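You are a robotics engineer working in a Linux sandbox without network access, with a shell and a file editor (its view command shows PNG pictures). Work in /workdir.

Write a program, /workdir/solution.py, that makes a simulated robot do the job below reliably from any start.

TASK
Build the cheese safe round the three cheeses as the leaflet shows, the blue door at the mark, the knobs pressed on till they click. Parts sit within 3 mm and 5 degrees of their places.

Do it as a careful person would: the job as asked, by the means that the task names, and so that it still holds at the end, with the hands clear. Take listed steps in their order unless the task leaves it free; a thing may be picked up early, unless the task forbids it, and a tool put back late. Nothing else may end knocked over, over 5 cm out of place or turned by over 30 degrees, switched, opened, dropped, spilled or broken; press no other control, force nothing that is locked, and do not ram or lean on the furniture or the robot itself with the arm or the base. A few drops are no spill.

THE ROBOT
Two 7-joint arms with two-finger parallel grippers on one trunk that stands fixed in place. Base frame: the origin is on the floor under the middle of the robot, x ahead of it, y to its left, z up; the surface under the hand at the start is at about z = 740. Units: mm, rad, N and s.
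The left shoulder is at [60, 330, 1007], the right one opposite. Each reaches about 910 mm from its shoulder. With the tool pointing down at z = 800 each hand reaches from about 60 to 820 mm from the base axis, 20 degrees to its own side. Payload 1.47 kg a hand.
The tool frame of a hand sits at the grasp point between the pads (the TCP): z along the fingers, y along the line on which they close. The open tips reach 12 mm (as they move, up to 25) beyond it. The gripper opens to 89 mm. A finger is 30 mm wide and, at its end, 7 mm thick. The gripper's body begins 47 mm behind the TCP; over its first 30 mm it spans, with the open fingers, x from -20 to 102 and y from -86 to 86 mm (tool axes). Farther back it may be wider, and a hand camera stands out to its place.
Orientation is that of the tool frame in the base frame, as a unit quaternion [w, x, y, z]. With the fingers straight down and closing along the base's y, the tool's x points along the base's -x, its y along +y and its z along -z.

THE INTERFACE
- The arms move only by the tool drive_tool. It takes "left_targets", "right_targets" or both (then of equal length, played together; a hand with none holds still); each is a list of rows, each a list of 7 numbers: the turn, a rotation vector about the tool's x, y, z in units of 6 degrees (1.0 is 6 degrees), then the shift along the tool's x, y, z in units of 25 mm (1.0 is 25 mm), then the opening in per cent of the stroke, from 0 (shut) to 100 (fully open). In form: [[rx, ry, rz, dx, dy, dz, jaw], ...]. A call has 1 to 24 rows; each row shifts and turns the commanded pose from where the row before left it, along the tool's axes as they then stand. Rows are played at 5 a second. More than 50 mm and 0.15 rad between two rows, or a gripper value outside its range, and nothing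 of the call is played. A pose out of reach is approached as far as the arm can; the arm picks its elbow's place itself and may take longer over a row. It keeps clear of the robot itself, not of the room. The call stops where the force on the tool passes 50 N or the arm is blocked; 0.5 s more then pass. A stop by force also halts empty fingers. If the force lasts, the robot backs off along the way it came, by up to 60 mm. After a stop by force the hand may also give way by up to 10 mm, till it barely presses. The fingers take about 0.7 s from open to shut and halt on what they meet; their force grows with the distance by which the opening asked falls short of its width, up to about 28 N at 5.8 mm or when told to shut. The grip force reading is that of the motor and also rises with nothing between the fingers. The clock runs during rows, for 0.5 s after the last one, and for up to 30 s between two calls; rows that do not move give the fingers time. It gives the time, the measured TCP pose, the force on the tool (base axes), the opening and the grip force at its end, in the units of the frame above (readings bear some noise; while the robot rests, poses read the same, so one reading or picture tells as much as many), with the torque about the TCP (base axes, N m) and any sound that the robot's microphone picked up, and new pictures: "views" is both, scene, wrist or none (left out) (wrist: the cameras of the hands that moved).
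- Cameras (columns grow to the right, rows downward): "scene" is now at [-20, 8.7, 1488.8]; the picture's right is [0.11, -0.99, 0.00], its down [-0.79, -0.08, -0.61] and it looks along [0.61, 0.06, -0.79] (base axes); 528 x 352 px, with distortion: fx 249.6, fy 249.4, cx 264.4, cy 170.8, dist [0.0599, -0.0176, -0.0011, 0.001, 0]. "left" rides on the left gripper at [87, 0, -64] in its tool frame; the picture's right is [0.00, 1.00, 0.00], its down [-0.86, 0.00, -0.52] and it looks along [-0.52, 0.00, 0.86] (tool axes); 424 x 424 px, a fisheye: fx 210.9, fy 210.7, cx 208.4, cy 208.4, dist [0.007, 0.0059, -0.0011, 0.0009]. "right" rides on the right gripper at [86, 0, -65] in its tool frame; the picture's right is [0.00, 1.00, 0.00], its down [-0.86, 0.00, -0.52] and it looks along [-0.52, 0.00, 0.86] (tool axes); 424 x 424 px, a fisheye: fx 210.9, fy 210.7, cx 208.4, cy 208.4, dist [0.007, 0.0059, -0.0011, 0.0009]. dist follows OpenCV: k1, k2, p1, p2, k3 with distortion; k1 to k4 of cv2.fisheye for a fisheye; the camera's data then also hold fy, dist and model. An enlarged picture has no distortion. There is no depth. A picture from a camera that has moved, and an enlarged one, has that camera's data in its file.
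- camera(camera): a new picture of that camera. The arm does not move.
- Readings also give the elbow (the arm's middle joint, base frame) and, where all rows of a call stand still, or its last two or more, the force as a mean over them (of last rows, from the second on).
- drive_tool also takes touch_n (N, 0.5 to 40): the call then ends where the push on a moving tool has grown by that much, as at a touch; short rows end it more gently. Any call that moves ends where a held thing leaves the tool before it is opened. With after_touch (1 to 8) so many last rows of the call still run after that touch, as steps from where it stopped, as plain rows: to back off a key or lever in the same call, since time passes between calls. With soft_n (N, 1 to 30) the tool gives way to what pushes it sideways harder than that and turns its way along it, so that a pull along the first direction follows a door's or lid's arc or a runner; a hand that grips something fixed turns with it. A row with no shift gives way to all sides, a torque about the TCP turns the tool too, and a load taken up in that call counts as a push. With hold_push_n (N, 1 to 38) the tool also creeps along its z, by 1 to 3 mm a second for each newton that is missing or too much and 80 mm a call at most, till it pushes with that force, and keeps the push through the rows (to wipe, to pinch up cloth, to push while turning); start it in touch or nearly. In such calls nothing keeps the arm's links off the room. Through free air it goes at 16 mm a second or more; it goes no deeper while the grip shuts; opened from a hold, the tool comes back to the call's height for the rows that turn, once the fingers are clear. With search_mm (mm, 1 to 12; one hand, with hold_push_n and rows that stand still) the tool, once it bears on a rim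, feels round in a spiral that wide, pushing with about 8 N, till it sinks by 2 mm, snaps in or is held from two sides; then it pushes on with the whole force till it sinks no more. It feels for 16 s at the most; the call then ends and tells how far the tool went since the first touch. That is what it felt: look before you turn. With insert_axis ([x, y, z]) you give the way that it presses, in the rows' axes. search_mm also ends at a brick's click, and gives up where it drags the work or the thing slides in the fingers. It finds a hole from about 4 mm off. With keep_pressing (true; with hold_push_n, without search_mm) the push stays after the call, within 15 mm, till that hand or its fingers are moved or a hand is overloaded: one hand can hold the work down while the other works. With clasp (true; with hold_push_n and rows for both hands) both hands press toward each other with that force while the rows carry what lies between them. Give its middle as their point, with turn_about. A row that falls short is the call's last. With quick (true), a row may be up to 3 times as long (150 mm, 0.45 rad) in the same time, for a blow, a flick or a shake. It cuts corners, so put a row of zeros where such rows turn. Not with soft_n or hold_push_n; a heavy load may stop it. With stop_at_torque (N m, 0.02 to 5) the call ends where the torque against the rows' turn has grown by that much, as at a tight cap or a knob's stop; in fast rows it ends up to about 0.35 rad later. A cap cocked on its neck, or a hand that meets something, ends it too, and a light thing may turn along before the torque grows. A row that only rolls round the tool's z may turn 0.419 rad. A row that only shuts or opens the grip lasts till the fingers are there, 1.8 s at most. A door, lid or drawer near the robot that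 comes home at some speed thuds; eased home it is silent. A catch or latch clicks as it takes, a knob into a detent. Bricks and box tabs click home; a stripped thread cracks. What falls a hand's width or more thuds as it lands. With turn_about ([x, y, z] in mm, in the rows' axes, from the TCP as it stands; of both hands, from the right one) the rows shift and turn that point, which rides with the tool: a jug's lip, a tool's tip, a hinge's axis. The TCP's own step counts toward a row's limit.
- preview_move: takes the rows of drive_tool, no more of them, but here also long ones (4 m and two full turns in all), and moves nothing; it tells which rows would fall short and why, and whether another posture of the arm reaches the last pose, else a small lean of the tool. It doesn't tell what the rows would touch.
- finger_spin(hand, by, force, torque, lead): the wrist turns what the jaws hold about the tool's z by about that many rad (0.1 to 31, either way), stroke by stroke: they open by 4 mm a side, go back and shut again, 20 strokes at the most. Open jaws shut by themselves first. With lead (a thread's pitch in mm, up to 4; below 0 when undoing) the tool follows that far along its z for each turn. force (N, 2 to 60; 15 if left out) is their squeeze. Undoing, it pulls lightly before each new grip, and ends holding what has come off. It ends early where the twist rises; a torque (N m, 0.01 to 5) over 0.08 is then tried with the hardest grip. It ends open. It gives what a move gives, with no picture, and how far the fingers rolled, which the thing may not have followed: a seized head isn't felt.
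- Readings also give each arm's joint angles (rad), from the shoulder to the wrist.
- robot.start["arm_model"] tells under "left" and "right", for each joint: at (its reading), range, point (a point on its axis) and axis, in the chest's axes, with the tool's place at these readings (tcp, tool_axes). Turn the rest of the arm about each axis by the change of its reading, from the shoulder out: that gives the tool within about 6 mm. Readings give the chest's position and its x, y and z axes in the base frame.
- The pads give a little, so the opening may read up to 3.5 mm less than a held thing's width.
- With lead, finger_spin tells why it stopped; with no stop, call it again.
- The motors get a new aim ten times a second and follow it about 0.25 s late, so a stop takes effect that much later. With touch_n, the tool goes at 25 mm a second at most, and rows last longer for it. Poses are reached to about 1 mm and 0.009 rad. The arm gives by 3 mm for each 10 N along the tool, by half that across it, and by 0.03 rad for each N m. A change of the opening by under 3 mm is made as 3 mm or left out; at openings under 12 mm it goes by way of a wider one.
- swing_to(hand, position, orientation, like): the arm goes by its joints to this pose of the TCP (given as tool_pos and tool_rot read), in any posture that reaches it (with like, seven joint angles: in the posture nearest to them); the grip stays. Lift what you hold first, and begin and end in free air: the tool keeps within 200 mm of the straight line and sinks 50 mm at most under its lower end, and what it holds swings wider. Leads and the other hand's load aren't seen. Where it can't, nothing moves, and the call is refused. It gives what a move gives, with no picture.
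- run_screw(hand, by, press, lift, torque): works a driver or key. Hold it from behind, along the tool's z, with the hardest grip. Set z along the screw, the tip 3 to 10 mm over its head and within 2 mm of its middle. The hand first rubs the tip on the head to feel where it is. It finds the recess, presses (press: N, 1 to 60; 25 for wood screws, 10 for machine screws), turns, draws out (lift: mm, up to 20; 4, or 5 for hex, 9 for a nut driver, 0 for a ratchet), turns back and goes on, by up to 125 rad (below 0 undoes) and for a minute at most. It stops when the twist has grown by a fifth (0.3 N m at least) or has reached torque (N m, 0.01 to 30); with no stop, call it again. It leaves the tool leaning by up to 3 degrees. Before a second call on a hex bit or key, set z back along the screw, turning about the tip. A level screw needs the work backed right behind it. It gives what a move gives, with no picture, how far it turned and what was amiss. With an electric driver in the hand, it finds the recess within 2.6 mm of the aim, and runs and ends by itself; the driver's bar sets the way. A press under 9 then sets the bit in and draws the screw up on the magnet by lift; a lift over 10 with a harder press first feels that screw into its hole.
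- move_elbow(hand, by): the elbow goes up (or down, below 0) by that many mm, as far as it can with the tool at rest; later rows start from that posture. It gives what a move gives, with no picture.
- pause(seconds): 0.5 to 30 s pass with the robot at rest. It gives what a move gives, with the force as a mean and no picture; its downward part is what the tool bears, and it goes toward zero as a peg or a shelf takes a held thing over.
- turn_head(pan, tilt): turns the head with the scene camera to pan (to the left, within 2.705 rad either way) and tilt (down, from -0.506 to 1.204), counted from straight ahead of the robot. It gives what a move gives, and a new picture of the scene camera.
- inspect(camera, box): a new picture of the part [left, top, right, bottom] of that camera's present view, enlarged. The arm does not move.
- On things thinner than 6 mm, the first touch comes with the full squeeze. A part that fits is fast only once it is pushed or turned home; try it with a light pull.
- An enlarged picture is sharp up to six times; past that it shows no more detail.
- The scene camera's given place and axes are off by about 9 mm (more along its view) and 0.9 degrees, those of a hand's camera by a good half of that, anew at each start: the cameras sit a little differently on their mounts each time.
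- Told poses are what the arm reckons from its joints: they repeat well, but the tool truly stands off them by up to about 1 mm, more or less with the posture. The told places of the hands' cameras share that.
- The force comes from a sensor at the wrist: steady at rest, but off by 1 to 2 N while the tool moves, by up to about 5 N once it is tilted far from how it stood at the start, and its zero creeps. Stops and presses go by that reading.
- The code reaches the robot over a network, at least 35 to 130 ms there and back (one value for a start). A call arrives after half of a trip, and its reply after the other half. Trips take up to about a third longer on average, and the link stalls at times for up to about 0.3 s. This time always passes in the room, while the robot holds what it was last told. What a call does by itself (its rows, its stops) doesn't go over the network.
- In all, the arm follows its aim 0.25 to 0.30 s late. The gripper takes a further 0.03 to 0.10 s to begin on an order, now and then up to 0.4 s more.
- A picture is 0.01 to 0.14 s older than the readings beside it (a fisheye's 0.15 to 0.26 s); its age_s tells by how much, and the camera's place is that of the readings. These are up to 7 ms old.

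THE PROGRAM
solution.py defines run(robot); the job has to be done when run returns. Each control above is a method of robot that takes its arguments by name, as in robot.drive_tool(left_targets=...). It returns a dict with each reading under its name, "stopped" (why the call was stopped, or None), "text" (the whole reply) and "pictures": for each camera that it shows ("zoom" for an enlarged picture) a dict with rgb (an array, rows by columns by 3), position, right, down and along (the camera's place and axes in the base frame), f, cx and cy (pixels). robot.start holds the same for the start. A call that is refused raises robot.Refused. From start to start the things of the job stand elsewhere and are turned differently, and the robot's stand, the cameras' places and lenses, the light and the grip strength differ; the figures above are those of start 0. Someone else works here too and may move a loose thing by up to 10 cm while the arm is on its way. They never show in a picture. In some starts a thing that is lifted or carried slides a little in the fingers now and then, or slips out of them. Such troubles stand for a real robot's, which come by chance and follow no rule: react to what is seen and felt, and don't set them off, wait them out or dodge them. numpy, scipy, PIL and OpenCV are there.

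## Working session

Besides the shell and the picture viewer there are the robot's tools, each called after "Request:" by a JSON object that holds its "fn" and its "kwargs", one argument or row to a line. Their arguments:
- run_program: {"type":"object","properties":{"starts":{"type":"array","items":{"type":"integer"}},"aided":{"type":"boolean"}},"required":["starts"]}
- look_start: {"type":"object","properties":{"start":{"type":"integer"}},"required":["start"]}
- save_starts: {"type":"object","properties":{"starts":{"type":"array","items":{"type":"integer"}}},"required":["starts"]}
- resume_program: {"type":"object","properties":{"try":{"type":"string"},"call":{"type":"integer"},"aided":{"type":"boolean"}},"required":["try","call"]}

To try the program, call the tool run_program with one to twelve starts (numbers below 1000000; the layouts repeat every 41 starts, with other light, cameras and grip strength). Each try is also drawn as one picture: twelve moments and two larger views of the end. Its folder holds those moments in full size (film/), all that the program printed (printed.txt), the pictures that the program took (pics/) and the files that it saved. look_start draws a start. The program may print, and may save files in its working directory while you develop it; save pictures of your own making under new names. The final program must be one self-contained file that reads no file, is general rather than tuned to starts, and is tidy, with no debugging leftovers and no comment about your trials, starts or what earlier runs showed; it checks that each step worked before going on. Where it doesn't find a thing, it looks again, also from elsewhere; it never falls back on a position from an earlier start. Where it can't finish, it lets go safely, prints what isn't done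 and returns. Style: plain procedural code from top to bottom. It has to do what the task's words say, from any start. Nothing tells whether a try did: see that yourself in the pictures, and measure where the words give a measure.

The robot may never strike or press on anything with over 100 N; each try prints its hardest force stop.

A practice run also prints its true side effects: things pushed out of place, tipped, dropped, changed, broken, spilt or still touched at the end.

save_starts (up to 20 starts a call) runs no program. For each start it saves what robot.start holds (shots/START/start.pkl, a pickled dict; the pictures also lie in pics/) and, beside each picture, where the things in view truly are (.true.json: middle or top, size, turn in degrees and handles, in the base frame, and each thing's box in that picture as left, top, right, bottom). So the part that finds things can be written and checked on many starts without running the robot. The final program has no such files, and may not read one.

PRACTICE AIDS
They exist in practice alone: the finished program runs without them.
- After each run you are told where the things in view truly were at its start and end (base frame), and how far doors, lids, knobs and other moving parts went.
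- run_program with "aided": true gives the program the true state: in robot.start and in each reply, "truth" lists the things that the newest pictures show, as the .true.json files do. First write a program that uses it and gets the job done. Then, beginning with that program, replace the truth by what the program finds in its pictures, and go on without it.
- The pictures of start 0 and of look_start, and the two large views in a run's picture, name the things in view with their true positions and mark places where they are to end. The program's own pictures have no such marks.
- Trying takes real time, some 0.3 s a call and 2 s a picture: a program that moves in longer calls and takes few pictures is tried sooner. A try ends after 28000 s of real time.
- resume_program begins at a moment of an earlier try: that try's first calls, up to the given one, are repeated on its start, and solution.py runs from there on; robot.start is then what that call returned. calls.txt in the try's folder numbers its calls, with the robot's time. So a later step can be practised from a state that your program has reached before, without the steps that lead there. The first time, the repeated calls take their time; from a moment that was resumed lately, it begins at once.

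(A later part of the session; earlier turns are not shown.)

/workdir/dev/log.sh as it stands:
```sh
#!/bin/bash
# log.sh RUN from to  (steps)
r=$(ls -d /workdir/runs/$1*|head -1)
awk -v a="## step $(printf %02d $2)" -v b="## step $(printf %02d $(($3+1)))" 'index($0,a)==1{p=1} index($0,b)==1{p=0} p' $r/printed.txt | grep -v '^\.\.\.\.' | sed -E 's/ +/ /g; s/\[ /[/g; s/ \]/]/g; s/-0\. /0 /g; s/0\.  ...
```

Request:
{"fn": "run_program", "kwargs": {
  "starts": [42,43,44,46,48,50,51,52,53,56],
  "aided": true
}}

```text
start 42: the program ran to its end; ended at 1094 s after 825 calls; force stops 0; side effects: none; picture: runs/041_start42/film.png
truly, at the start (base frame, mm): cheese safe base middle [583.0, 57.0, 757.0], turned -172.0 degrees; small round cheese middle [394.0, -62.0, 758.0], turned -5.0 degrees; small round cheese middle [481.0, -224.0, 758.0], turned -90.0 degrees; small round cheese middle [423.0, -344.0, 758.0], turned 95.0 degrees; grooved post middle [360.0, 379.0, 831.0], turned -89.0 degrees; grooved post middle [361.0, 319.0, 831.0], turned -89.0 degrees; grooved post middle [362.0, 259.0, 831.0], turned 91.0 degrees; grooved post middle [363.0, 199.0, 831.0], turned 1.0 degrees; gauze panel middle [479.0, 353.0, 810.0], turned -99.0 degrees; gauze panel middle [520.0, 346.0, 810.0], turned -99.0 degrees; gauze panel middle [562.0, 340.0, 810.0], turned -99.0 degrees; sliding door panel middle [605.0, 333.0, 829.0], turned -99.0 degrees; cheese safe roof middle [711.0, -273.0, 757.0], turned 153.0 degrees; post knob middle [352.0, 24.0, 750.0], turned 150.0 degrees; post knob middle [390.0, 124.0, 750.0], turned 153.0 degrees; post knob middle [412.0, 36.0, 750.0], turned -169.0 degrees
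truly, at the end (base frame, mm): cheese safe base middle [550.0, 91.0, 757.0], turned -172.0 degrees; small round cheese middle [555.0, 61.0, 788.0], turned -12.0 degrees; small round cheese middle [583.0, 128.0, 788.0], turned -97.0 degrees; small round cheese middle [511.0, 116.0, 788.0], turned 72.0 degrees; grooved post middle [618.0, 181.0, 837.0], turned -172.0 degrees; grooved post middle [459.0, 159.0, 837.0], turned -82.0 degrees; grooved post middle [640.0, 23.0, 837.0], turned 98.0 degrees; grooved post middle [481.0, 0.0, 837.0], turned 9.0 degrees; gauze panel middle [629.0, 102.0, 834.0], turned -82.0 degrees; gauze panel middle [561.0, 12.0, 834.0], turned -172.0 degrees; gauze panel middle [470.0, 79.0, 834.0], turned -82.0 degrees; sliding door panel middle [539.0, 170.0, 853.0], turned 8.0 degrees; cheese safe roof middle [549.0, 91.0, 917.0], turned -172.0 degrees; post knob middle [621.0, 186.0, 921.0], turned 159.0 degrees; post knob middle [478.0, -4.0, 921.0], turned 161.0 degrees; post knob middle [455.0, 162.0, 921.0], turned -176.0 degrees
...................................................................................................................................................................................................................................................................................................................................................................................................................................................................
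.......................................................................................................................................................................................................................................................................................................................................................................................................................................................................................................................................................................................................................................................................................................................................................................................................................................................................................................................................................................................................................................
.......................................................................................................................................................................................................................................................................................................................................................................................................................................................................................................................................................................................................................................................................................................................................................................................................................................................................................................................................................................................................................................
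== end 1093.9 real 1904 fitted 16 troubles None

start 43: the program ran to its end; ended at 1045 s after 732 calls; force stops 0; side effects: none; picture: runs/041_start43/film.png
truly, at the start (base frame, mm): cheese safe base middle [628.0, 94.0, 757.0], turned -178.0 degrees; small round cheese middle [408.0, -80.0, 758.0], turned -62.0 degrees; small round cheese middle [470.0, -286.0, 758.0], turned -104.0 degrees; small round cheese middle [420.0, -363.0, 758.0], turned -95.0 degrees; grooved post middle [420.0, 466.0, 831.0], turned -76.0 degrees; grooved post middle [435.0, 408.0, 831.0], turned -76.0 degrees; grooved post middle [449.0, 350.0, 831.0], turned 104.0 degrees; grooved post middle [464.0, 291.0, 831.0], turned 14.0 degrees; gauze panel middle [582.0, 392.0, 810.0], turned -83.0 degrees; gauze panel middle [624.0, 398.0, 810.0], turned -83.0 degrees; gauze panel middle [665.0, 403.0, 810.0], turned -83.0 degrees; sliding door panel middle [709.0, 409.0, 829.0], turned -83.0 degrees; cheese safe roof middle [710.0, -252.0, 757.0], turned 111.0 degrees; post knob middle [412.0, 147.0, 750.0], turned -53.0 degrees; post knob middle [396.0, 81.0, 750.0], turned -168.0 degrees; post knob middle [439.0, 15.0, 750.0], turned 175.0 degrees
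truly, at the end (base frame, mm): cheese safe base middle [521.0, 130.0, 757.0], turned -164.0 degrees; small round cheese middle [478.0, 149.0, 788.0], turned -163.0 degrees; grooved post middle [620.0, 74.0, 837.0], turned 106.0 degrees; grooved post middle [577.0, 228.0, 837.0], turned -164.0 degrees; grooved post middle [422.0, 185.0, 837.0], turned -73.0 degrees; grooved post middle [466.0, 30.0, 837.0], turned 16.0 degrees; gauze panel middle [543.0, 53.0, 834.0], turned 16.0 degrees; gauze panel middle [444.0, 107.0, 834.0], turned -74.0 degrees; sliding door panel middle [500.0, 206.0, 853.0], turned 16.0 degrees; cheese safe roof middle [520.0, 130.0, 917.0], turned -164.0 degrees; post knob middle [463.0, 25.0, 921.0], turned -53.0 degrees; post knob middle [417.0, 188.0, 921.0], turned -166.0 degrees; post knob middle [579.0, 233.0, 921.0], turned 160.0 degrees; post knob middle [625.0, 71.0, 921.0], turned -163.0 degrees; post holder middle [442.0, 379.0, 752.0], turned -76.0 degrees
..............................................................................................................................................................................................................................
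.......................................................................................................................................................................................................................................................................................................................................................................................................................................................................................................................................................................................................................................................................................................................................................................................................................................................................................................................................................................................................................................
.......................................................................................................................................................................................................................................................................................................................................................................................................................................................................................................................................................................................................................................................................................................................................................................................................................................................................................................................................................................................................................................
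== end 1045.4 real 1766 fitted 16 troubles [(88, 'the cheese slipped out of the fingers'), (156, 'the cheese does not go into its place'), (497, 'the roof slipped out of the fingers'), (546, 'the knob slipped out of the fingers'), (568, 'the knob slipped out of the fingers')]

start 44: the program ran to its end; ended at 1126 s after 808 calls; force stops 0; side effects: none; picture: runs/041_start44/film.png
truly, at the start (base frame, mm): cheese safe base middle [575.0, 0.0, 757.0], turned -98.0 degrees; small round cheese middle [338.0, -63.0, 758.0], turned 132.0 degrees; small round cheese middle [496.0, -181.0, 758.0], turned -66.0 degrees; small round cheese middle [475.0, -303.0, 758.0], turned -97.0 degrees; grooved post middle [376.0, 482.0, 831.0], turned -94.0 degrees; grooved post middle [373.0, 422.0, 831.0], turned -94.0 degrees; grooved post middle [369.0, 362.0, 831.0], turned 86.0 degrees; grooved post middle [365.0, 302.0, 831.0], turned -4.0 degrees; gauze panel middle [501.0, 294.0, 810.0], turned -101.0 degrees; gauze panel middle [543.0, 286.0, 810.0], turned -101.0 degrees; gauze panel middle [584.0, 278.0, 810.0], turned -101.0 degrees; sliding door panel middle [627.0, 269.0, 829.0], turned -101.0 degrees; cheese safe roof middle [671.0, -317.0, 757.0], turned -171.0 degrees; post knob middle [375.0, 197.0, 750.0], turned -95.0 degrees; post knob middle [304.0, 239.0, 750.0], turned 43.0 degrees; post knob middle [394.0, 80.0, 750.0], turned 121.0 degrees
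truly, at the end (base frame, mm): cheese safe base middle [490.0, -10.0, 757.0], turned -98.0 degrees; small round cheese middle [455.0, -40.0, 788.0], turned 140.0 degrees; small round cheese middle [522.0, -13.0, 788.0], turned -74.0 degrees; small round cheese middle [464.0, 31.0, 788.0], turned -1.0 degrees; grooved post middle [558.0, -101.0, 837.0], turned 82.0 degrees; grooved post middle [422.0, 81.0, 837.0], turned -98.0 degrees; grooved post middle [399.0, -77.0, 837.0], turned -8.0 degrees; gauze panel middle [569.0, -21.0, 834.0], turned -98.0 degrees; gauze panel middle [479.0, -89.0, 834.0], turned -9.0 degrees; gauze panel middle [501.0, 69.0, 834.0], turned 172.0 degrees; sliding door panel middle [410.0, 2.0, 853.0], turned -99.0 degrees; cheese safe roof middle [490.0, -10.0, 917.0], turned -99.0 degrees; post knob middle [561.0, -105.0, 921.0], turned -102.0 degrees; post knob middle [394.0, -81.0, 921.0], turned 50.0 degrees; post knob middle [419.0, 85.0, 921.0], turned 128.0 degrees; post knob middle [585.0, 61.0, 921.0], turned 71.0 degrees
...................................................................................................................................................................................................................................................................................................................................................................................................................................................................
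.......................................................................................................................................................................................................................................................................................................................................................................................................................................................................................................................................................................................................................................................................................................................................................................................................................................................................................................................................................................................................................................
.......................................................................................................................................................................................................................................................................................................................................................................................................................................................................................................................................................................................................................................................................................................................................................................................................................................................................................................................................................................................................................................
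== end 1126.1 real 1930 fitted 16 troubles None

start 46: the program ran to its end; ended at 579 s after 386 calls; force stops 0; side effects: none; picture: runs/041_start46/film.png
truly, at the start (base frame, mm): cheese safe base middle [559.0, -30.0, 757.0], turned -178.0 degrees; small round cheese middle [420.0, -273.0, 758.0], turned -138.0 degrees; small round cheese middle [424.0, -412.0, 758.0], turned 21.0 degrees; small round cheese middle [518.0, -554.0, 758.0], turned -160.0 degrees; grooved post middle [411.0, 326.0, 831.0], turned -86.0 degrees; grooved post middle [416.0, 266.0, 831.0], turned -86.0 degrees; grooved post middle [420.0, 206.0, 831.0], turned 94.0 degrees; grooved post middle [425.0, 146.0, 831.0], turned 4.0 degrees; gauze panel middle [515.0, 234.0, 810.0], turned -75.0 degrees; gauze panel middle [556.0, 245.0, 810.0], turned -75.0 degrees; gauze panel middle [596.0, 256.0, 810.0], turned -75.0 degrees; sliding door panel middle [639.0, 268.0, 829.0], turned -75.0 degrees; cheese safe roof middle [623.0, -331.0, 757.0], turned -120.0 degrees; post knob middle [415.0, 63.0, 750.0], turned 110.0 degrees; post knob middle [402.0, -3.0, 750.0], turned 61.0 degrees; post knob middle [363.0, -59.0, 750.0], turned 174.0 degrees
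truly, at the end (base frame, mm): cheese safe base middle [482.0, -29.0, 757.0], turned -180.0 degrees; small round cheese middle [483.0, -61.0, 788.0], turned -174.0 degrees; small round cheese middle [519.0, 2.0, 788.0], turned 51.0 degrees; small round cheese middle [446.0, 2.0, 788.0], turned 171.0 degrees; grooved post middle [562.0, 51.0, 837.0], turned -179.0 degrees; grooved post middle [403.0, -110.0, 837.0], turned 1.0 degrees; grooved post middle [562.0, -204.0, 769.0], turned -85.0 degrees; grooved post middle [563.0, -108.0, 837.0], turned 91.0 degrees; gauze panel middle [515.0, 234.0, 810.0], turned -75.0 degrees; gauze panel middle [556.0, 245.0, 810.0], turned -75.0 degrees; gauze panel middle [596.0, 256.0, 810.0], turned -75.0 degrees; sliding door panel middle [639.0, 268.0, 829.0], turned -75.0 degrees; cheese safe roof middle [623.0, -331.0, 757.0], turned -120.0 degrees; post knob middle [526.0, -479.0, 750.0], turned 15.0 degrees; post knob middle [611.0, -540.0, 750.0], turned 61.0 degrees; post knob middle [455.0, -492.0, 750.0], turned 144.0 degrees
.
.......................................................................................................................................................................................................................................................................................................................................................................................................................................................................................................................................................................................................................................................................................................................................................................................................................................................................................................................................................................................................................................
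.......................................................................................................................................................................................................................................................................................................................................................................................................................................................................................................................................................................................................................................................................................................................................................................................................................................................................................................................................................................................................................................
== end 578.6 real 944 fitted 6 troubles [(120, 'the cheese slipped out of the fingers'), (209, 'the post slipped out of the fingers'), (222, 'the post is not where it was'), (312, 'a part is not to be found'), (321, 'a part is not to be found'), (330, 'a part is not to be found'), (339, 'a part is not to be found'), (348, 'a part is not to be found'), (357, 'a part is not to be found'), (366, 'a part is not to be found'), (375, 'a part is not to be found'), (384, 'a part is not to be found')]

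start 48: the program ran to its end; ended at 2193 s after 1704 calls; force stops 0; side effects: none; picture: runs/041_start48/film.png
truly, at the start (base frame, mm): cheese safe base middle [659.0, 78.0, 757.0], turned -139.0 degrees; small round cheese middle [432.0, -143.0, 758.0], turned 122.0 degrees; small round cheese middle [477.0, -235.0, 758.0], turned -80.0 degrees; small round cheese middle [448.0, -362.0, 758.0], turned -122.0 degrees; grooved post middle [550.0, 503.0, 831.0], turned -88.0 degrees; grooved post middle [552.0, 443.0, 831.0], turned -88.0 degrees; grooved post middle [553.0, 383.0, 831.0], turned 92.0 degrees; grooved post middle [555.0, 323.0, 831.0], turned 2.0 degrees; gauze panel middle [669.0, 356.0, 810.0], turned -97.0 degrees; gauze panel middle [711.0, 350.0, 810.0], turned -97.0 degrees; gauze panel middle [752.0, 345.0, 810.0], turned -97.0 degrees; sliding door panel middle [796.0, 339.0, 829.0], turned -97.0 degrees; cheese safe roof middle [666.0, -281.0, 757.0], turned 29.0 degrees; post knob middle [482.0, 95.0, 750.0], turned -178.0 degrees; post knob middle [463.0, 131.0, 750.0], turned 7.0 degrees; post knob middle [464.0, 50.0, 750.0], turned -134.0 degrees
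truly, at the end (base frame, mm): cheese safe base middle [540.0, 70.0, 757.0], turned -90.0 degrees; small round cheese middle [571.0, 71.0, 788.0], turned 122.0 degrees; small round cheese middle [508.0, 34.0, 788.0], turned -80.0 degrees; small round cheese middle [509.0, 107.0, 788.0], turned -47.0 degrees; grooved post middle [620.0, -10.0, 837.0], turned 90.0 degrees; grooved post middle [620.0, 150.0, 837.0], turned 180.0 degrees; grooved post middle [459.0, 150.0, 837.0], turned -90.0 degrees; grooved post middle [460.0, -10.0, 837.0], turned 0.0 degrees; gauze panel middle [620.0, 70.0, 834.0], turned -90.0 degrees; gauze panel middle [541.0, -10.0, 834.0], turned 0.0 degrees; gauze panel middle [541.0, 150.0, 834.0], turned 0.0 degrees; sliding door panel middle [790.0, 330.0, 829.0], turned -98.0 degrees; cheese safe roof middle [540.0, 69.0, 917.0], turned -90.0 degrees; post knob middle [624.0, 154.0, 921.0], turned 151.0 degrees; post knob middle [456.0, -14.0, 921.0], turned -24.0 degrees; post knob middle [455.0, 154.0, 921.0], turned -134.0 degrees
.......................................................................................................................................................................................................................................................................................................................................................................................................................................................................................................................................................................................................................................................................................................................................................................................................................................................................
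.......................................................................................................................................................................................................................................................................................................................................................................................................................................................................................................................................................................................................................................................................................................................................................................................................................................................................................................................................................................................................................................
== end 2192.8 real 3926 fitted 15 troubles [(576, 'the second corner does not find its groove'), (710, 'the panel does not go down its grooves'), (745, 'the panel does not go down its grooves'), (1046, 'the first corner does not find its groove'), (1107, 'the first corner does not find its groove'), (1221, 'the first corner does not find its groove'), (1263, 'the door does not go down its grooves'), (1370, 'the first corner does not find its groove'), (1428, 'the first corner does not find its groove'), (1516, 'the door does not go down its grooves'), (1557, 'the door does not go down its grooves'), (1666, 'the first corner does not find its groove')]

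start 50: the program ran to its end; ended at 1602 s after 913 calls; force stops 0; side effects: cs knob is still touched; picture: runs/041_start50/film.png
truly, at the start (base frame, mm): cheese safe base middle [733.0, -3.0, 757.0], turned 41.0 degrees; small round cheese middle [462.0, -101.0, 758.0], turned -40.0 degrees; small round cheese middle [541.0, -326.0, 758.0], turned -147.0 degrees; small round cheese middle [654.0, -511.0, 758.0], turned -124.0 degrees; grooved post middle [561.0, 382.0, 831.0], turned -96.0 degrees; grooved post middle [554.0, 323.0, 831.0], turned -96.0 degrees; grooved post middle [547.0, 263.0, 831.0], turned 84.0 degrees; grooved post middle [540.0, 203.0, 831.0], turned -6.0 degrees; gauze panel middle [656.0, 321.0, 810.0], turned -108.0 degrees; gauze panel middle [696.0, 308.0, 810.0], turned -108.0 degrees; gauze panel middle [736.0, 295.0, 810.0], turned -108.0 degrees; sliding door panel middle [778.0, 281.0, 829.0], turned -108.0 degrees; cheese safe roof middle [729.0, -335.0, 757.0], turned -5.0 degrees; post knob middle [493.0, -36.0, 750.0], turned -147.0 degrees; post knob middle [512.0, 132.0, 750.0], turned 36.0 degrees; post knob middle [554.0, 39.0, 750.0], turned 16.0 degrees
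truly, at the end (base frame, mm): cheese safe base middle [580.0, 31.0, 757.0], turned 90.0 degrees; small round cheese middle [612.0, -4.0, 788.0], turned -61.0 degrees; small round cheese middle [612.0, 67.0, 788.0], turned -146.0 degrees; small round cheese middle [549.0, 30.0, 788.0], turned -139.0 degrees; grooved post middle [660.0, 111.0, 838.0], turned 180.0 degrees; grooved post middle [500.0, 111.0, 837.0], turned -90.0 degrees; grooved post middle [500.0, -49.0, 838.0], turned 0.0 degrees; grooved post middle [660.0, -49.0, 837.0], turned 90.0 degrees; gauze panel middle [581.0, -50.0, 834.0], turned -180.0 degrees; gauze panel middle [501.0, 31.0, 834.0], turned -90.0 degrees; sliding door panel middle [774.0, 282.0, 829.0], turned -108.0 degrees; cheese safe roof middle [580.0, 31.0, 917.0], turned 90.0 degrees; post knob middle [496.0, -53.0, 921.0], turned -148.0 degrees; post knob middle [664.0, 115.0, 921.0], turned -23.0 degrees; post knob middle [299.0, -501.0, 1128.0], turned -112.0 degrees; post knob middle [664.0, -53.0, 921.0], turned -117.0 degrees
...........................................................................................................................................................................................................................................................................................................................................................................................................................................................................................................................................................................................................................................................................................................................................................................................................................................................................................................................................................................................................................
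.......................................................................................................................................................................................................................................................................................................................................................................................................................................................................................................................................................................................................................................................................................................................................................................................................................................................................................................................................................................................................................................
== end 1601.8 real 2629 fitted 14 troubles [(94, 'the cheese slipped out of the fingers'), (142, 'the cheese is not seen'), (160, 'the right hand was stopped on its way'), (513, 'the roof slipped out of the fingers'), (617, 'the knob slipped out of the fingers'), (652, 'the knob is not seen'), (689, 'the knob is not seen'), (726, 'the knob is not seen'), (763, 'the knob is not seen'), (800, 'the knob is not seen'), (837, 'the knob is not seen'), (874, 'the knob is not seen'), (911, 'the knob is not seen')]

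start 51: the program ran to its end; ended at 824 s after 585 calls; force stops 0; side effects: none; picture: runs/041_start51/film.png
truly, at the start (base frame, mm): cheese safe base middle [512.0, 94.0, 757.0], turned 88.0 degrees; small round cheese middle [308.0, -222.0, 758.0], turned -11.0 degrees; small round cheese middle [329.0, -385.0, 758.0], turned 94.0 degrees; small round cheese middle [439.0, -381.0, 758.0], turned 130.0 degrees; grooved post middle [400.0, 484.0, 831.0], turned -105.0 degrees; grooved post middle [384.0, 426.0, 831.0], turned -105.0 degrees; grooved post middle [368.0, 368.0, 831.0], turned 75.0 degrees; grooved post middle [353.0, 310.0, 831.0], turned -15.0 degrees; gauze panel middle [517.0, 355.0, 810.0], turned -77.0 degrees; gauze panel middle [558.0, 365.0, 810.0], turned -77.0 degrees; gauze panel middle [599.0, 375.0, 810.0], turned -77.0 degrees; sliding door panel middle [642.0, 385.0, 829.0], turned -77.0 degrees; cheese safe roof middle [481.0, -212.0, 757.0], turned -87.0 degrees; post knob middle [336.0, 81.0, 750.0], turned -175.0 degrees; post knob middle [373.0, 174.0, 750.0], turned -82.0 degrees; post knob middle [296.0, 1.0, 750.0], turned 175.0 degrees
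truly, at the end (base frame, mm): cheese safe base middle [510.0, 94.0, 757.0], turned 89.0 degrees; small round cheese middle [544.0, 130.0, 788.0], turned -13.0 degrees; small round cheese middle [479.0, 96.0, 788.0], turned 77.0 degrees; small round cheese middle [540.0, 55.0, 788.0], turned 129.0 degrees; grooved post middle [589.0, 12.0, 837.0], turned 89.0 degrees; grooved post middle [592.0, 172.0, 837.0], turned 178.0 degrees; grooved post middle [433.0, 177.0, 837.0], turned -91.0 degrees; grooved post middle [429.0, 17.0, 837.0], turned -2.0 degrees; gauze panel middle [508.0, 14.0, 834.0], turned -2.0 degrees; gauze panel middle [512.0, 175.0, 834.0], turned -2.0 degrees; gauze panel middle [431.0, 97.0, 834.0], turned -91.0 degrees; sliding door panel middle [637.0, 383.0, 829.0], turned -77.0 degrees; cheese safe roof middle [511.0, 95.0, 917.0], turned 89.0 degrees; post knob middle [335.0, 84.0, 750.0], turned -176.0 degrees; post knob middle [672.0, -238.0, 750.0], turned -81.0 degrees; post knob middle [558.0, -30.0, 750.0], turned 138.0 degrees
.........................................................................................................................................................................................................................................................................................................................................................................................................................................................................................................................................................................................................................................................................................................................................................................................................................................................................................................................................................................................................................
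.......................................................................................................................................................................................................................................................................................................................................................................................................................................................................................................................................................................................................................................................................................................................................................................................................................................................................................................................................................................................................................................
== end 823.5 real 1370 fitted 11 troubles [(354, 'the panel does not go down its grooves'), (507, 'the knob slipped out of the fingers'), (520, 'no hand can take a knob to its place'), (529, 'no hand can take a knob to its place'), (538, 'no hand can take a knob to its place'), (547, 'no hand can take a knob to its place'), (556, 'no hand can take a knob to its place'), (565, 'no hand can take a knob to its place'), (574, 'no hand can take a knob to its place'), (583, 'no hand can take a knob to its place')]

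start 52: the program ran to its end; ended at 239 s after 122 calls; force stops 0; side effects: cs knob is still touched; picture: runs/041_start52/film.png
truly, at the start (base frame, mm): cheese safe base middle [671.0, -34.0, 757.0], turned -171.0 degrees; small round cheese middle [480.0, -140.0, 758.0], turned 72.0 degrees; small round cheese middle [407.0, -295.0, 758.0], turned -98.0 degrees; small round cheese middle [473.0, -381.0, 758.0], turned -66.0 degrees; grooved post middle [493.0, 345.0, 831.0], turned -102.0 degrees; grooved post middle [481.0, 286.0, 831.0], turned -102.0 degrees; grooved post middle [469.0, 227.0, 831.0], turned 78.0 degrees; grooved post middle [456.0, 169.0, 831.0], turned -12.0 degrees; gauze panel middle [614.0, 188.0, 810.0], turned -89.0 degrees; gauze panel middle [656.0, 189.0, 810.0], turned -89.0 degrees; gauze panel middle [698.0, 190.0, 810.0], turned -89.0 degrees; sliding door panel middle [742.0, 191.0, 829.0], turned -89.0 degrees; cheese safe roof middle [649.0, -318.0, 757.0], turned 102.0 degrees; post knob middle [404.0, 42.0, 750.0], turned 80.0 degrees; post knob middle [476.0, 34.0, 750.0], turned 132.0 degrees; post knob middle [394.0, -79.0, 750.0], turned -75.0 degrees
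truly, at the end (base frame, mm): cheese safe base middle [671.0, -34.0, 757.0], turned -171.0 degrees; small round cheese middle [456.0, -228.0, 758.0], turned 53.0 degrees; small round cheese middle [407.0, -295.0, 758.0], turned -98.0 degrees; small round cheese middle [473.0, -381.0, 758.0], turned -66.0 degrees; grooved post middle [493.0, 345.0, 831.0], turned -102.0 degrees; grooved post middle [481.0, 286.0, 831.0], turned -102.0 degrees; grooved post middle [469.0, 227.0, 831.0], turned 78.0 degrees; grooved post middle [456.0, 169.0, 831.0], turned -12.0 degrees; gauze panel middle [614.0, 188.0, 810.0], turned -89.0 degrees; gauze panel middle [656.0, 189.0, 810.0], turned -89.0 degrees; gauze panel middle [698.0, 190.0, 810.0], turned -89.0 degrees; sliding door panel middle [742.0, 191.0, 829.0], turned -89.0 degrees; cheese safe roof middle [649.0, -318.0, 757.0], turned 102.0 degrees; post knob middle [404.0, 42.0, 750.0], turned 80.0 degrees; post knob middle [602.0, -501.0, 842.0], turned 85.0 degrees; post knob middle [454.0, -468.0, 750.0], turned -104.0 degrees
.....................................................................................................................................................................................................................................................................................................................................................................................................................................................................................................................................................................................................................................................................................................................................................................................................................................................................................................................................................................
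.......................................................................................................................................................................................................................................................................................................................................................................................................................................................................................................................................................................................................................................................................................................................................................................................................................................................................................................................................................................................................................................
== end 239.3 real 398 fitted 0 troubles [(68, 'the knob slipped out of the fingers'), (113, 'the right hand was stopped on its way'), (114, 'the right hand was stopped on its way'), (115, 'the right hand was stopped on its way'), (116, 'the right hand was stopped on its way'), (117, 'the right hand was stopped on its way'), (118, 'the right hand was stopped on its way'), (119, 'the right hand was stopped on its way'), (120, 'the right hand was stopped on its way'), (121, 'the right hand was stopped on its way'), (122, 'the right hand was stopped on its way')]

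start 53: the program ran to its end; ended at 1191 s after 850 calls; force stops 0; side effects: none; picture: runs/041_start53/film.png
truly, at the start (base frame, mm): cheese safe base middle [690.0, 122.0, 757.0], turned -171.0 degrees; small round cheese middle [585.0, -160.0, 758.0], turned -98.0 degrees; small round cheese middle [490.0, -142.0, 758.0], turned -25.0 degrees; small round cheese middle [564.0, -419.0, 758.0], turned -30.0 degrees; grooved post middle [465.0, 414.0, 831.0], turned -74.0 degrees; grooved post middle [481.0, 356.0, 831.0], turned -74.0 degrees; grooved post middle [497.0, 298.0, 831.0], turned 106.0 degrees; grooved post middle [513.0, 240.0, 831.0], turned 16.0 degrees; gauze panel middle [648.0, 381.0, 810.0], turned -104.0 degrees; gauze panel middle [688.0, 371.0, 810.0], turned -104.0 degrees; gauze panel middle [729.0, 361.0, 810.0], turned -104.0 degrees; sliding door panel middle [772.0, 351.0, 829.0], turned -104.0 degrees; cheese safe roof middle [786.0, -214.0, 757.0], turned 175.0 degrees; post knob middle [448.0, 57.0, 750.0], turned 127.0 degrees; post knob middle [517.0, 33.0, 750.0], turned -172.0 degrees; post knob middle [475.0, 124.0, 750.0], turned -23.0 degrees
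truly, at the end (base frame, mm): cheese safe base middle [529.0, 60.0, 757.0], turned 180.0 degrees; small round cheese middle [530.0, 28.0, 788.0], turned -54.0 degrees; small round cheese middle [567.0, 90.0, 788.0], turned -25.0 degrees; small round cheese middle [494.0, 92.0, 788.0], turned 14.0 degrees; grooved post middle [609.0, -21.0, 837.0], turned 89.0 degrees; grooved post middle [450.0, 141.0, 837.0], turned -90.0 degrees; grooved post middle [449.0, -19.0, 837.0], turned 0.0 degrees; gauze panel middle [610.0, 60.0, 834.0], turned -91.0 degrees; gauze panel middle [529.0, -20.0, 834.0], turned 0.0 degrees; gauze panel middle [450.0, 61.0, 834.0], turned -90.0 degrees; sliding door panel middle [531.0, 140.0, 853.0], turned 180.0 degrees; cheese safe roof middle [529.0, 60.0, 917.0], turned 180.0 degrees; post knob middle [445.0, -23.0, 921.0], turned 126.0 degrees; post knob middle [446.0, 145.0, 921.0], turned 171.0 degrees; post knob middle [613.0, -25.0, 921.0], turned -53.0 degrees; post knob middle [614.0, 143.0, 921.0], turned -155.0 degrees
...................................................................................................................................................................................................................................................................................................................................................................................................................................................................
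.......................................................................................................................................................................................................................................................................................................................................................................................................................................................................................................................................................................................................................................................................................................................................................................................................................................................................................................................................................................................................................................
.......................................................................................................................................................................................................................................................................................................................................................................................................................................................................................................................................................................................................................................................................................................................................................................................................................................................................................................................................................................................................................................
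== end 1190.8 real 2024 fitted 16 troubles None

start 56: the program ran to its end; ended at 1102 s after 664 calls; force stops 0; side effects: none; picture: runs/041_start56/film.png
truly, at the start (base frame, mm): cheese safe base middle [636.0, 17.0, 757.0], turned -78.0 degrees; small round cheese middle [406.0, -188.0, 758.0], turned 128.0 degrees; small round cheese middle [413.0, -325.0, 758.0], turned 91.0 degrees; small round cheese middle [366.0, -429.0, 758.0], turned -128.0 degrees; grooved post middle [467.0, 396.0, 831.0], turned -97.0 degrees; grooved post middle [460.0, 337.0, 831.0], turned -97.0 degrees; grooved post middle [453.0, 277.0, 831.0], turned 83.0 degrees; grooved post middle [446.0, 217.0, 831.0], turned -7.0 degrees; gauze panel middle [558.0, 303.0, 810.0], turned -97.0 degrees; gauze panel middle [600.0, 298.0, 810.0], turned -97.0 degrees; gauze panel middle [641.0, 292.0, 810.0], turned -97.0 degrees; sliding door panel middle [685.0, 287.0, 829.0], turned -97.0 degrees; cheese safe roof middle [590.0, -313.0, 757.0], turned 4.0 degrees; post knob middle [450.0, 15.0, 750.0], turned 146.0 degrees; post knob middle [477.0, 125.0, 750.0], turned -62.0 degrees; post knob middle [408.0, 98.0, 750.0], turned 148.0 degrees
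truly, at the end (base frame, mm): cheese safe base middle [529.0, 29.0, 757.0], turned -78.0 degrees; small round cheese middle [561.0, 36.0, 788.0], turned 125.0 degrees; small round cheese middle [507.0, -12.0, 788.0], turned 88.0 degrees; small round cheese middle [492.0, 58.0, 788.0], turned -176.0 degrees; grooved post middle [624.0, -33.0, 837.0], turned 101.0 degrees; grooved post middle [435.0, 91.0, 837.0], turned -79.0 degrees; grooved post middle [466.0, -66.0, 838.0], turned 11.0 degrees; gauze panel middle [608.0, 45.0, 834.0], turned -79.0 degrees; gauze panel middle [546.0, -50.0, 834.0], turned 12.0 degrees; sliding door panel middle [451.0, 14.0, 853.0], turned 101.0 degrees; cheese safe roof middle [529.0, 29.0, 917.0], turned -78.0 degrees; post knob middle [463.0, -70.0, 921.0], turned 141.0 degrees; post knob middle [430.0, 95.0, 921.0], turned -54.0 degrees; post knob middle [628.0, -36.0, 921.0], turned 177.0 degrees; post knob middle [595.0, 129.0, 921.0], turned -63.0 degrees; post holder middle [456.0, 307.0, 752.0], turned -97.0 degrees
............................................................................................................................................................................................................................................................................................................................................................................
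.......................................................................................................................................................................................................................................................................................................................................................................................................................................................................................................................................................................................................................................................................................................................................................................................................................................................................................................................................................................................................................................
.......................................................................................................................................................................................................................................................................................................................................................................................................................................................................................................................................................................................................................................................................................................................................................................................................................................................................................................................................................................................................................................
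== end 1101.9 real 1747 fitted 16 troubles [(73, 'the knob slipped out of the fingers'), (476, 'the knob slipped out of the fingers')]
```

```bash
cd /workdir; for s in 42 44 48 52 53; do echo $s; grep "^@@ \(trial\|before\)" runs/041_start$s/printed.txt | sed -E 's/ +/ /g'; done; W=200 dev/log.sh 041_start52 2 2 | grep -v "fit#" | tail -42
```

```text
42
@@ before truth-belief [-0.42 0.25 0.05] grip x -1
@@ trial (2, -1.2, -3) ok calls 27 F 0.1 0.0 truth-belief [-0.51 0.6 -0.44]
@@ before truth-belief [-1.03 -0.54 -0.14] grip x 1
@@ trial (-2, 1.2, -3) ok calls 40 F -0.1 -0.2 truth-belief [-1.36 -0.23 -0.14]
@@ before truth-belief [-0.21 -0.17 0.21] grip x -45
@@ trial (0, -1.4, 3) ok calls 40 F -0.1 0.2 truth-belief [-0.15 -0.32 0.52]
@@ before truth-belief [0.37 0.55 0.34] grip x -45
@@ trial (-2.5, 0, 0) ok calls 27 F -0.2 -0.2 truth-belief [ 0.37 0.38 -0.3 ]
@@ before truth-belief [-0.09 0.39 -0.63] grip x -44
@@ trial (2.5, 0, 0) ok calls 34 F 0.1 0.0 truth-belief [ 0.59 -0.5 0.21]
@@ before truth-belief [-0.84 -0.14 0.43] grip x -44
@@ trial (-1, 1.0, 2) ok calls 30 F 0.0 0.1 truth-belief [-0.29 -0.45 0.33]
44
@@ before truth-belief [-0.42 0.55 0.92] grip x 0
@@ trial (-2.5, 0, 0) ok calls 26 F -0.2 0.0 truth-belief [-0.62 0.29 0.32]
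@@ before truth-belief [-0.28 0.64 0.62] grip x 0
@@ trial (2.5, 0, 0) ok calls 26 F 0.0 -0.4 truth-belief [-0.28 1.34 0.62]
@@ before truth-belief [0.49 1.12 0.38] grip x -44
@@ trial (-1, 1.0, 2) ok calls 34 F 0.6 0.2 truth-belief [-0.2 0.93 -0.3 ]
@@ before truth-belief [0.04 1.26 0.41] grip x -43
@@ trial (1, 0, -3.5) ok calls 33 F -0.1 0.3 truth-belief [-0.29 0.2 0.1 ]
@@ before truth-belief [-0.4 1.02 0.5 ] grip x -43
@@ trial (0, 2, 0) ok calls 31 F -0.3 0.0 truth-belief [-0.55 1.28 0.21]
@@ before truth-belief [-1.18 1.21 1.03] grip x -42
@@ trial (-2, -1, 2) ok calls 30 F -0.2 -0.3 truth-belief [-1.06 0.88 0.72]
48
@@ before truth-belief [-0.83 -0.53 1.02] grip x 0
@@ trial (2, 0, 3.5) ok calls 33 F -0.4 -0.3 truth-belief [-0.94 0.08 1.02]
@@ before truth-belief [0.1 1.15 1.57] grip x 1
@@ trial (-2, 0, 3.5) ok calls 28 F -0.1 -0.2 truth-belief [-0.2 1.05 1.38]
@@ before truth-belief [-0.88 0.68 3.12] grip x 44
@@ trial (0, 1.3, 0) ok calls 35 F 0.1 0.0 truth-belief [-1.76 1.14 3.23]
@@ before truth-belief [0.78 0.56 2.22] grip x 46
@@ trial (2, -1.2, -3) the second corner does not find its groove calls 77 F 0 0 truth-belief [0.28 0.56 3.83]
@@ before truth-belief [0.97 1.29 3.05] grip x 46
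@@ trial (-2, 1.2, -3) ok calls 28 F 0.4 0.3 truth-belief [1.6 0.79 3.87]
@@ before truth-belief [-0.15 0.26 3.58] grip x 45
@@ trial (0, -1.4, 3) ok calls 36 F 0.0 0.1 truth-belief [0.25 1.05 3.08]
52
53
@@ before truth-belief [ 0.5 -1.18 -0.24] grip x 0
@@ trial (-2, 0, 3.5) ok calls 40 F -0.3 0.2 truth-belief [ 0.09 -1. 0.16]
@@ before truth-belief [-0.31 -1.4 0.39] grip x -1
@@ trial (0, 1.3, 0) ok calls 46 F -0.1 0.4 truth-belief [-0.52 -0.99 -0.5 ]
@@ before truth-belief [-0.36 0.26 0.27] grip x 44
@@ trial (2, -1.2, -3) ok calls 27 F 0.0 0.0 truth-belief [-0.16 -0.55 -0.21]
@@ before truth-belief [-0.54 0.2 0. ] grip x 43
@@ trial (-2, 1.2, -3) ok calls 26 F 0.2 0.1 truth-belief [-0.13 -0.2 -0.45]
@@ before truth-belief [ 0.16 -0.7 0.5 ] grip x 44
@@ trial (0, -1.4, 3) ok calls 29 F 0.6 0.4 truth-belief [ 0.08 -0.41 0. ]
@@ before truth-belief [-0.38 -0.35 -0.24] grip x 44
@@ trial (-2.5, 0, 0) ok calls 28 F -0.1 0.2 truth-belief [ 0.01 -0.58 0.17]
 [47] set_jaw t=108.7 ['right', 42.0] -> pos [454.6 -468.3 766.1] F [-0.2 -0.1 0.4] w 42.0 g 0.1 
 [48] grasp cost 1.5 right knob 2 at [510 -57. 740.] tilt 0
 [54] set_jaw t=118.8 ['right', 17.0] -> pos [509.7 -56.6 768.6] F [0 -0.6 0.5] w 18.4 g 18.2 
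 [59] set_jaw t=132.3 ['right', 42.0] -> pos [516.5 -504.5 768.4] F [-0.1 -0.2 -0.1] w 41.6 g 0.1 
 [60] grasp cost 1.9 right knob 3 at [477. 33. 740.] tilt 0
 [66] set_jaw t=143.3 ['right', 17.0] -> pos [476.6 33.9 767.5] F [-0.3 0 0.3] w 18.8 g 18.3 
 [68] drive_tool t=147.6 stopped=stopped in row 14 (right hand): the held thing left the tool; the commanded pose is now the measured one []
!! [68] t=147.6 TROUBLE ('the knob slipped out of the fingers',) in check_load < drive < travel < hover < set_down < place_base
@@ found [('knob 3', [573.0, -159.0, 740.0])]
 site [480 -40.] from [672.29 -34.25] turn -9 strain [5.41] ['knob 3', 'knob 4']
 [77] grasp cost 3.7 right knob 3 at [573. -159. 740.] tilt 0
 [87] set_jaw t=181.1 ['right', 17.0] -> pos [564.6 -158.6 766.2] F [-0.2 -0.1 0.5] w 18.4 g 17.0 
 [91] set_jaw t=190.8 ['right', 42.0] -> pos [489.9 -135.6 766.1] F [-0.3 0 0.2] w 41.6 g 0.1 
 [99] set_jaw t=205.0 ['right', 17.0] -> pos [490.9 -134.3 770.4] F [-0.2 -0.2 0.1] w 18.8 g 18.1 
 [103] set_jaw t=214.8 ['right', 42.0] -> pos [467.7 -123. 766.1] F [-0.6 0.5 0.4] w 41.6 g 0.1 
 [104] grasp cost 0.3 right knob 3 at [480.31 -132.22 740.] tilt 0
 [110] set_jaw t=224.1 ['right', 17.0] -> pos [481.1 -132.4 767.5] F [-0.2 -0.1 0.3] w 18.8 g 18.9 
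 [113] drive_tool t=231.7 stopped=None ['right hand out of reach, approached as far as the arm can: row 1 (row 1: the arm is stretched; short by 7.0 mm and 0.0 rad)']
!! [113] t=231.7 TROUBLE ('the right hand was stopped on its way',) in travel < hover < set_down < place_base < persist < persist
 [114] drive_tool t=232.5 stopped=None ['right hand out of reach, approached as far as the arm can: row 1 (row 1: the arm is stretched; short by 12.0 mm and 0.0 rad)']
!! [114] t=232.5 TROUBLE ('the right hand was stopped on its way',) in travel < hover < set_down < clear_hand < look_again < look_again
 [115] drive_tool t=233.3 stopped=None ['right hand out of reach, approached as far as the arm can: row 1 (row 1: the arm is stretched; short by 22.0 mm and 0.017 rad)']
!! [115] t=233.3 TROUBLE ('the right hand was stopped on its way',) in travel < hover < set_down < clear_hand < look_again < look_again
 [116] drive_tool t=234.2 stopped=None ['right hand out of reach, approached as far as the arm can: row 1 (row 1: the arm is stretched; short by 21.0 mm and 0.0 rad)']
!! [116] t=234.2 TROUBLE ('the right hand was stopped on its way',) in travel < hover < set_down < clear_hand < look_again < look_again
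 [117] drive_tool t=235.0 stopped=None ['right hand out of reach, approached as far as the arm can: row 1 (row 1: the arm is stretched; short by 21.0 mm and 0.0 rad)']
!! [117] t=235.0 TROUBLE ('the right hand was stopped on its way',) in travel < hover < set_down < clear_hand < look_again < look_again
 [118] drive_tool t=235.8 stopped=None ['right hand out of reach, approached as far as the arm can: row 1 (row 1: the arm is stretched; short by 19.0 mm and 0.017 rad)']
!! [118] t=235.8 TROUBLE ('the right hand was stopped on its way',) in travel < hover < set_down < clear_hand < look_again < look_again
 [119] drive_tool t=236.7 stopped=None ['right hand out of reach, approached as far as the arm can: row 1 (row 1: the arm is stretched; short by 18.0 mm and 0.017 rad)']
!! [119] t=236.7 TROUBLE ('the right hand was stopped on its way',) in travel < hover < set_down < clear_hand < look_again < look_again
 [120] drive_tool t=237.7 stopped=None ['right hand out of reach, approached as far as the arm can: row 1 (row 1: the arm is stretched; short by 18.0 mm and 0.017 rad)']
!! [120] t=237.7 TROUBLE ('the right hand was stopped on its way',) in travel < hover < set_down < clear_hand < look_again < look_again
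Stopped because the right hand was stopped on its way. Not done: cheese 1, cheese 2, cheese 3, post 1, post 2, post 3, post 4, panel 1, panel 2, panel 3, roof, knob 1, knob 2, knob 3, knob 4, door.
 [121] drive_tool t=238.5 stopped=None ['right hand out of reach, approached as far as the arm can: row 1 (row 1: the arm is stretched; short by 17.0 mm and 0.017 rad)']
!! [121] t=238.5 TROUBLE ('the right hand was stopped on its way',) in travel < hover < set_down < clear_hand < run < run
The hand is not yet clear: the right hand was stopped on its way.
 [122] drive_tool t=239.3 stopped=None ['right hand out of reach, approached as far as the arm can: row 1 (row 1: the arm is stretched; short by 16.0 mm and 0.0 rad)']
!! [122] t=239.3 TROUBLE ('the right hand was stopped on its way',) in travel < hover < abandon < run < run < <module>
The hand is not yet clear: the right hand was stopped on its way.
base 672.3,-34.3,-171.4 | roof 650.0,-318.3,102.0 | post rack 476.6,257.1,-101.8 | post 1 495.1,345.2,-101.8 | post 2 482.8,286.5,-101.8 | post 3 470.5,227.8,-101.8 | post 4 458.2,169.0,-101.8 | panel
== end 239.3 real 398 fitted 0 troubles [(68, 'the knob slipped out of the fingers'), (113, 'the right hand was stopped on its way'), (114, 'the right hand was stopped on its way'), (115, 'the right h
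```

```bash
cd /workdir; ls runs/041_start52 | grep -v "^fit" | head -30; ls runs/041_start52/pics | tail; sed -n 105,122p runs/041_start52/calls.txt; grep -h "out of reach" runs/0[34]*/printed.txt | cut -c1-230 | grep -v "t=23" | head -30
```

```text
calls.txt
film
film.png
pics
printed.txt
solution.py
state_01.pkl
survey009.pkl
survey077.pkl
095_zoom.json
095_zoom.png
100_zoom.json
100_zoom.png
103_zoom.json
103_zoom.png
117_zoom.json
117_zoom.png
130_zoom.json
130_zoom.png
105 218.6 s drive_tool
106 219.7 s pause
107 219.8 s inspect
108 220.7 s drive_tool
109 223.1 s drive_tool
110 224.1 s drive_tool
111 225.3 s drive_tool
112 230.9 s drive_tool
113 231.7 s drive_tool
114 232.5 s drive_tool
115 233.3 s drive_tool
116 234.2 s drive_tool
117 235.0 s drive_tool
118 235.8 s drive_tool
119 236.7 s drive_tool
120 237.7 s drive_tool
121 238.5 s drive_tool
122 239.3 s drive_tool
  [268] drive_tool t=469.6 stopped=None ['right hand out of reach, approached as far as the arm can: row 5 (row 5: joint 6 at its end (1 is at the shoulder); short by 22.0 mm and 0.0 rad)']
  [269] drive_tool t=470.6 stopped=None ['right hand out of reach, approached as far as the arm can: row 1 (row 1: joint 6 at its end (1 is at the shoulder); short by 18.0 mm and 0.122 rad)']
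  [329] drive_tool t=500.6 stopped=None ['left hand out of reach, approached as far as the arm can: row 3 (row 3: the arm is stretched; short by 10.0 mm and 0.0 rad)']
  [330] drive_tool t=502.6 stopped=None ['left hand out of reach, approached as far as the arm can: row 2 (row 2: the arm is stretched; short by 11.0 mm and 0.0 rad)']
  [331] drive_tool t=503.8 stopped=None ['left hand out of reach, approached as far as the arm can: row 2 (row 2: the arm is stretched; short by 11.0 mm and 0.0 rad)']
  [412] drive_tool t=598.9 stopped=None ['left hand out of reach, approached as far as the arm can: row 3 (row 3: the arm is stretched; short by 10.0 mm and 0.0 rad)']
  [413] drive_tool t=600.3 stopped=None ['left hand out of reach, approached as far as the arm can: row 2 (row 2: the arm is stretched; short by 11.0 mm and 0.0 rad)']
  [414] drive_tool t=601.6 stopped=None ['left hand out of reach, approached as far as the arm can: row 2 (row 2: the arm is stretched; short by 11.0 mm and 0.0 rad)']
```

View /workdir/runs/041_start52/film.png

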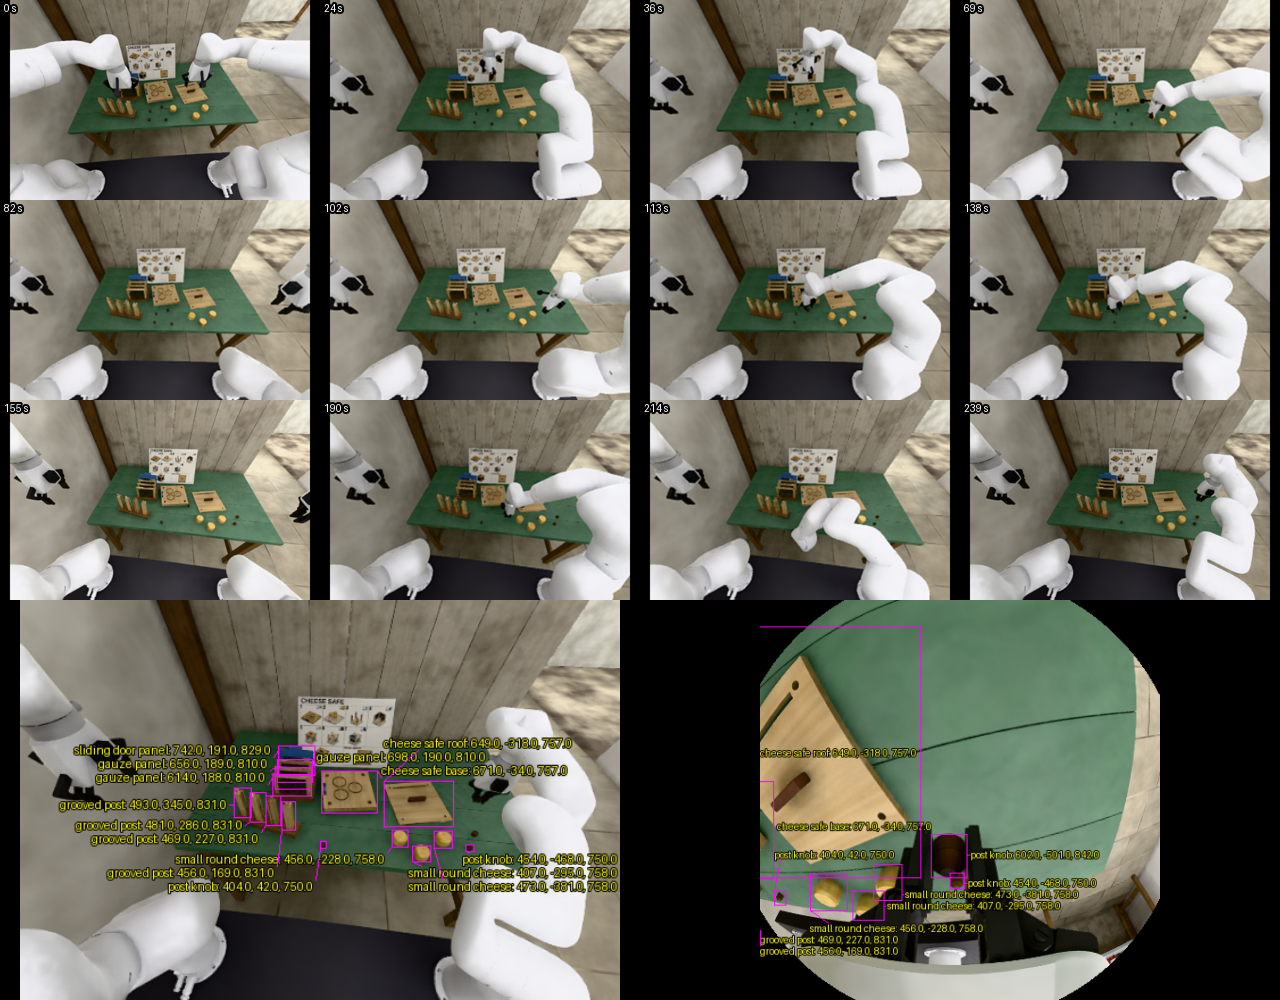

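```bash
cd /workdir; cat > solution.py <<'EOF'
def run(robot):
    s=robot.start
    print({k:v for k,v in s.items() if k.startswith('right_')})
    print([ (j['range']) for j in s['arm_model']['right']['joints']] if 'arm_model' in s and 'joints' in s['arm_model']['right'] else s.get('arm_model'))
    r=robot.swing_to(hand='right',position=s['right_tool_pos'],orientation=s['right_tool_rot'],like=s['right_joint angles'])
    print(r['text'])
    r=robot.drive_tool(right_targets=[[0,0,0,0,0,-1,19]])
    print(r['text'])
EOF
```

```text
(no output)
```

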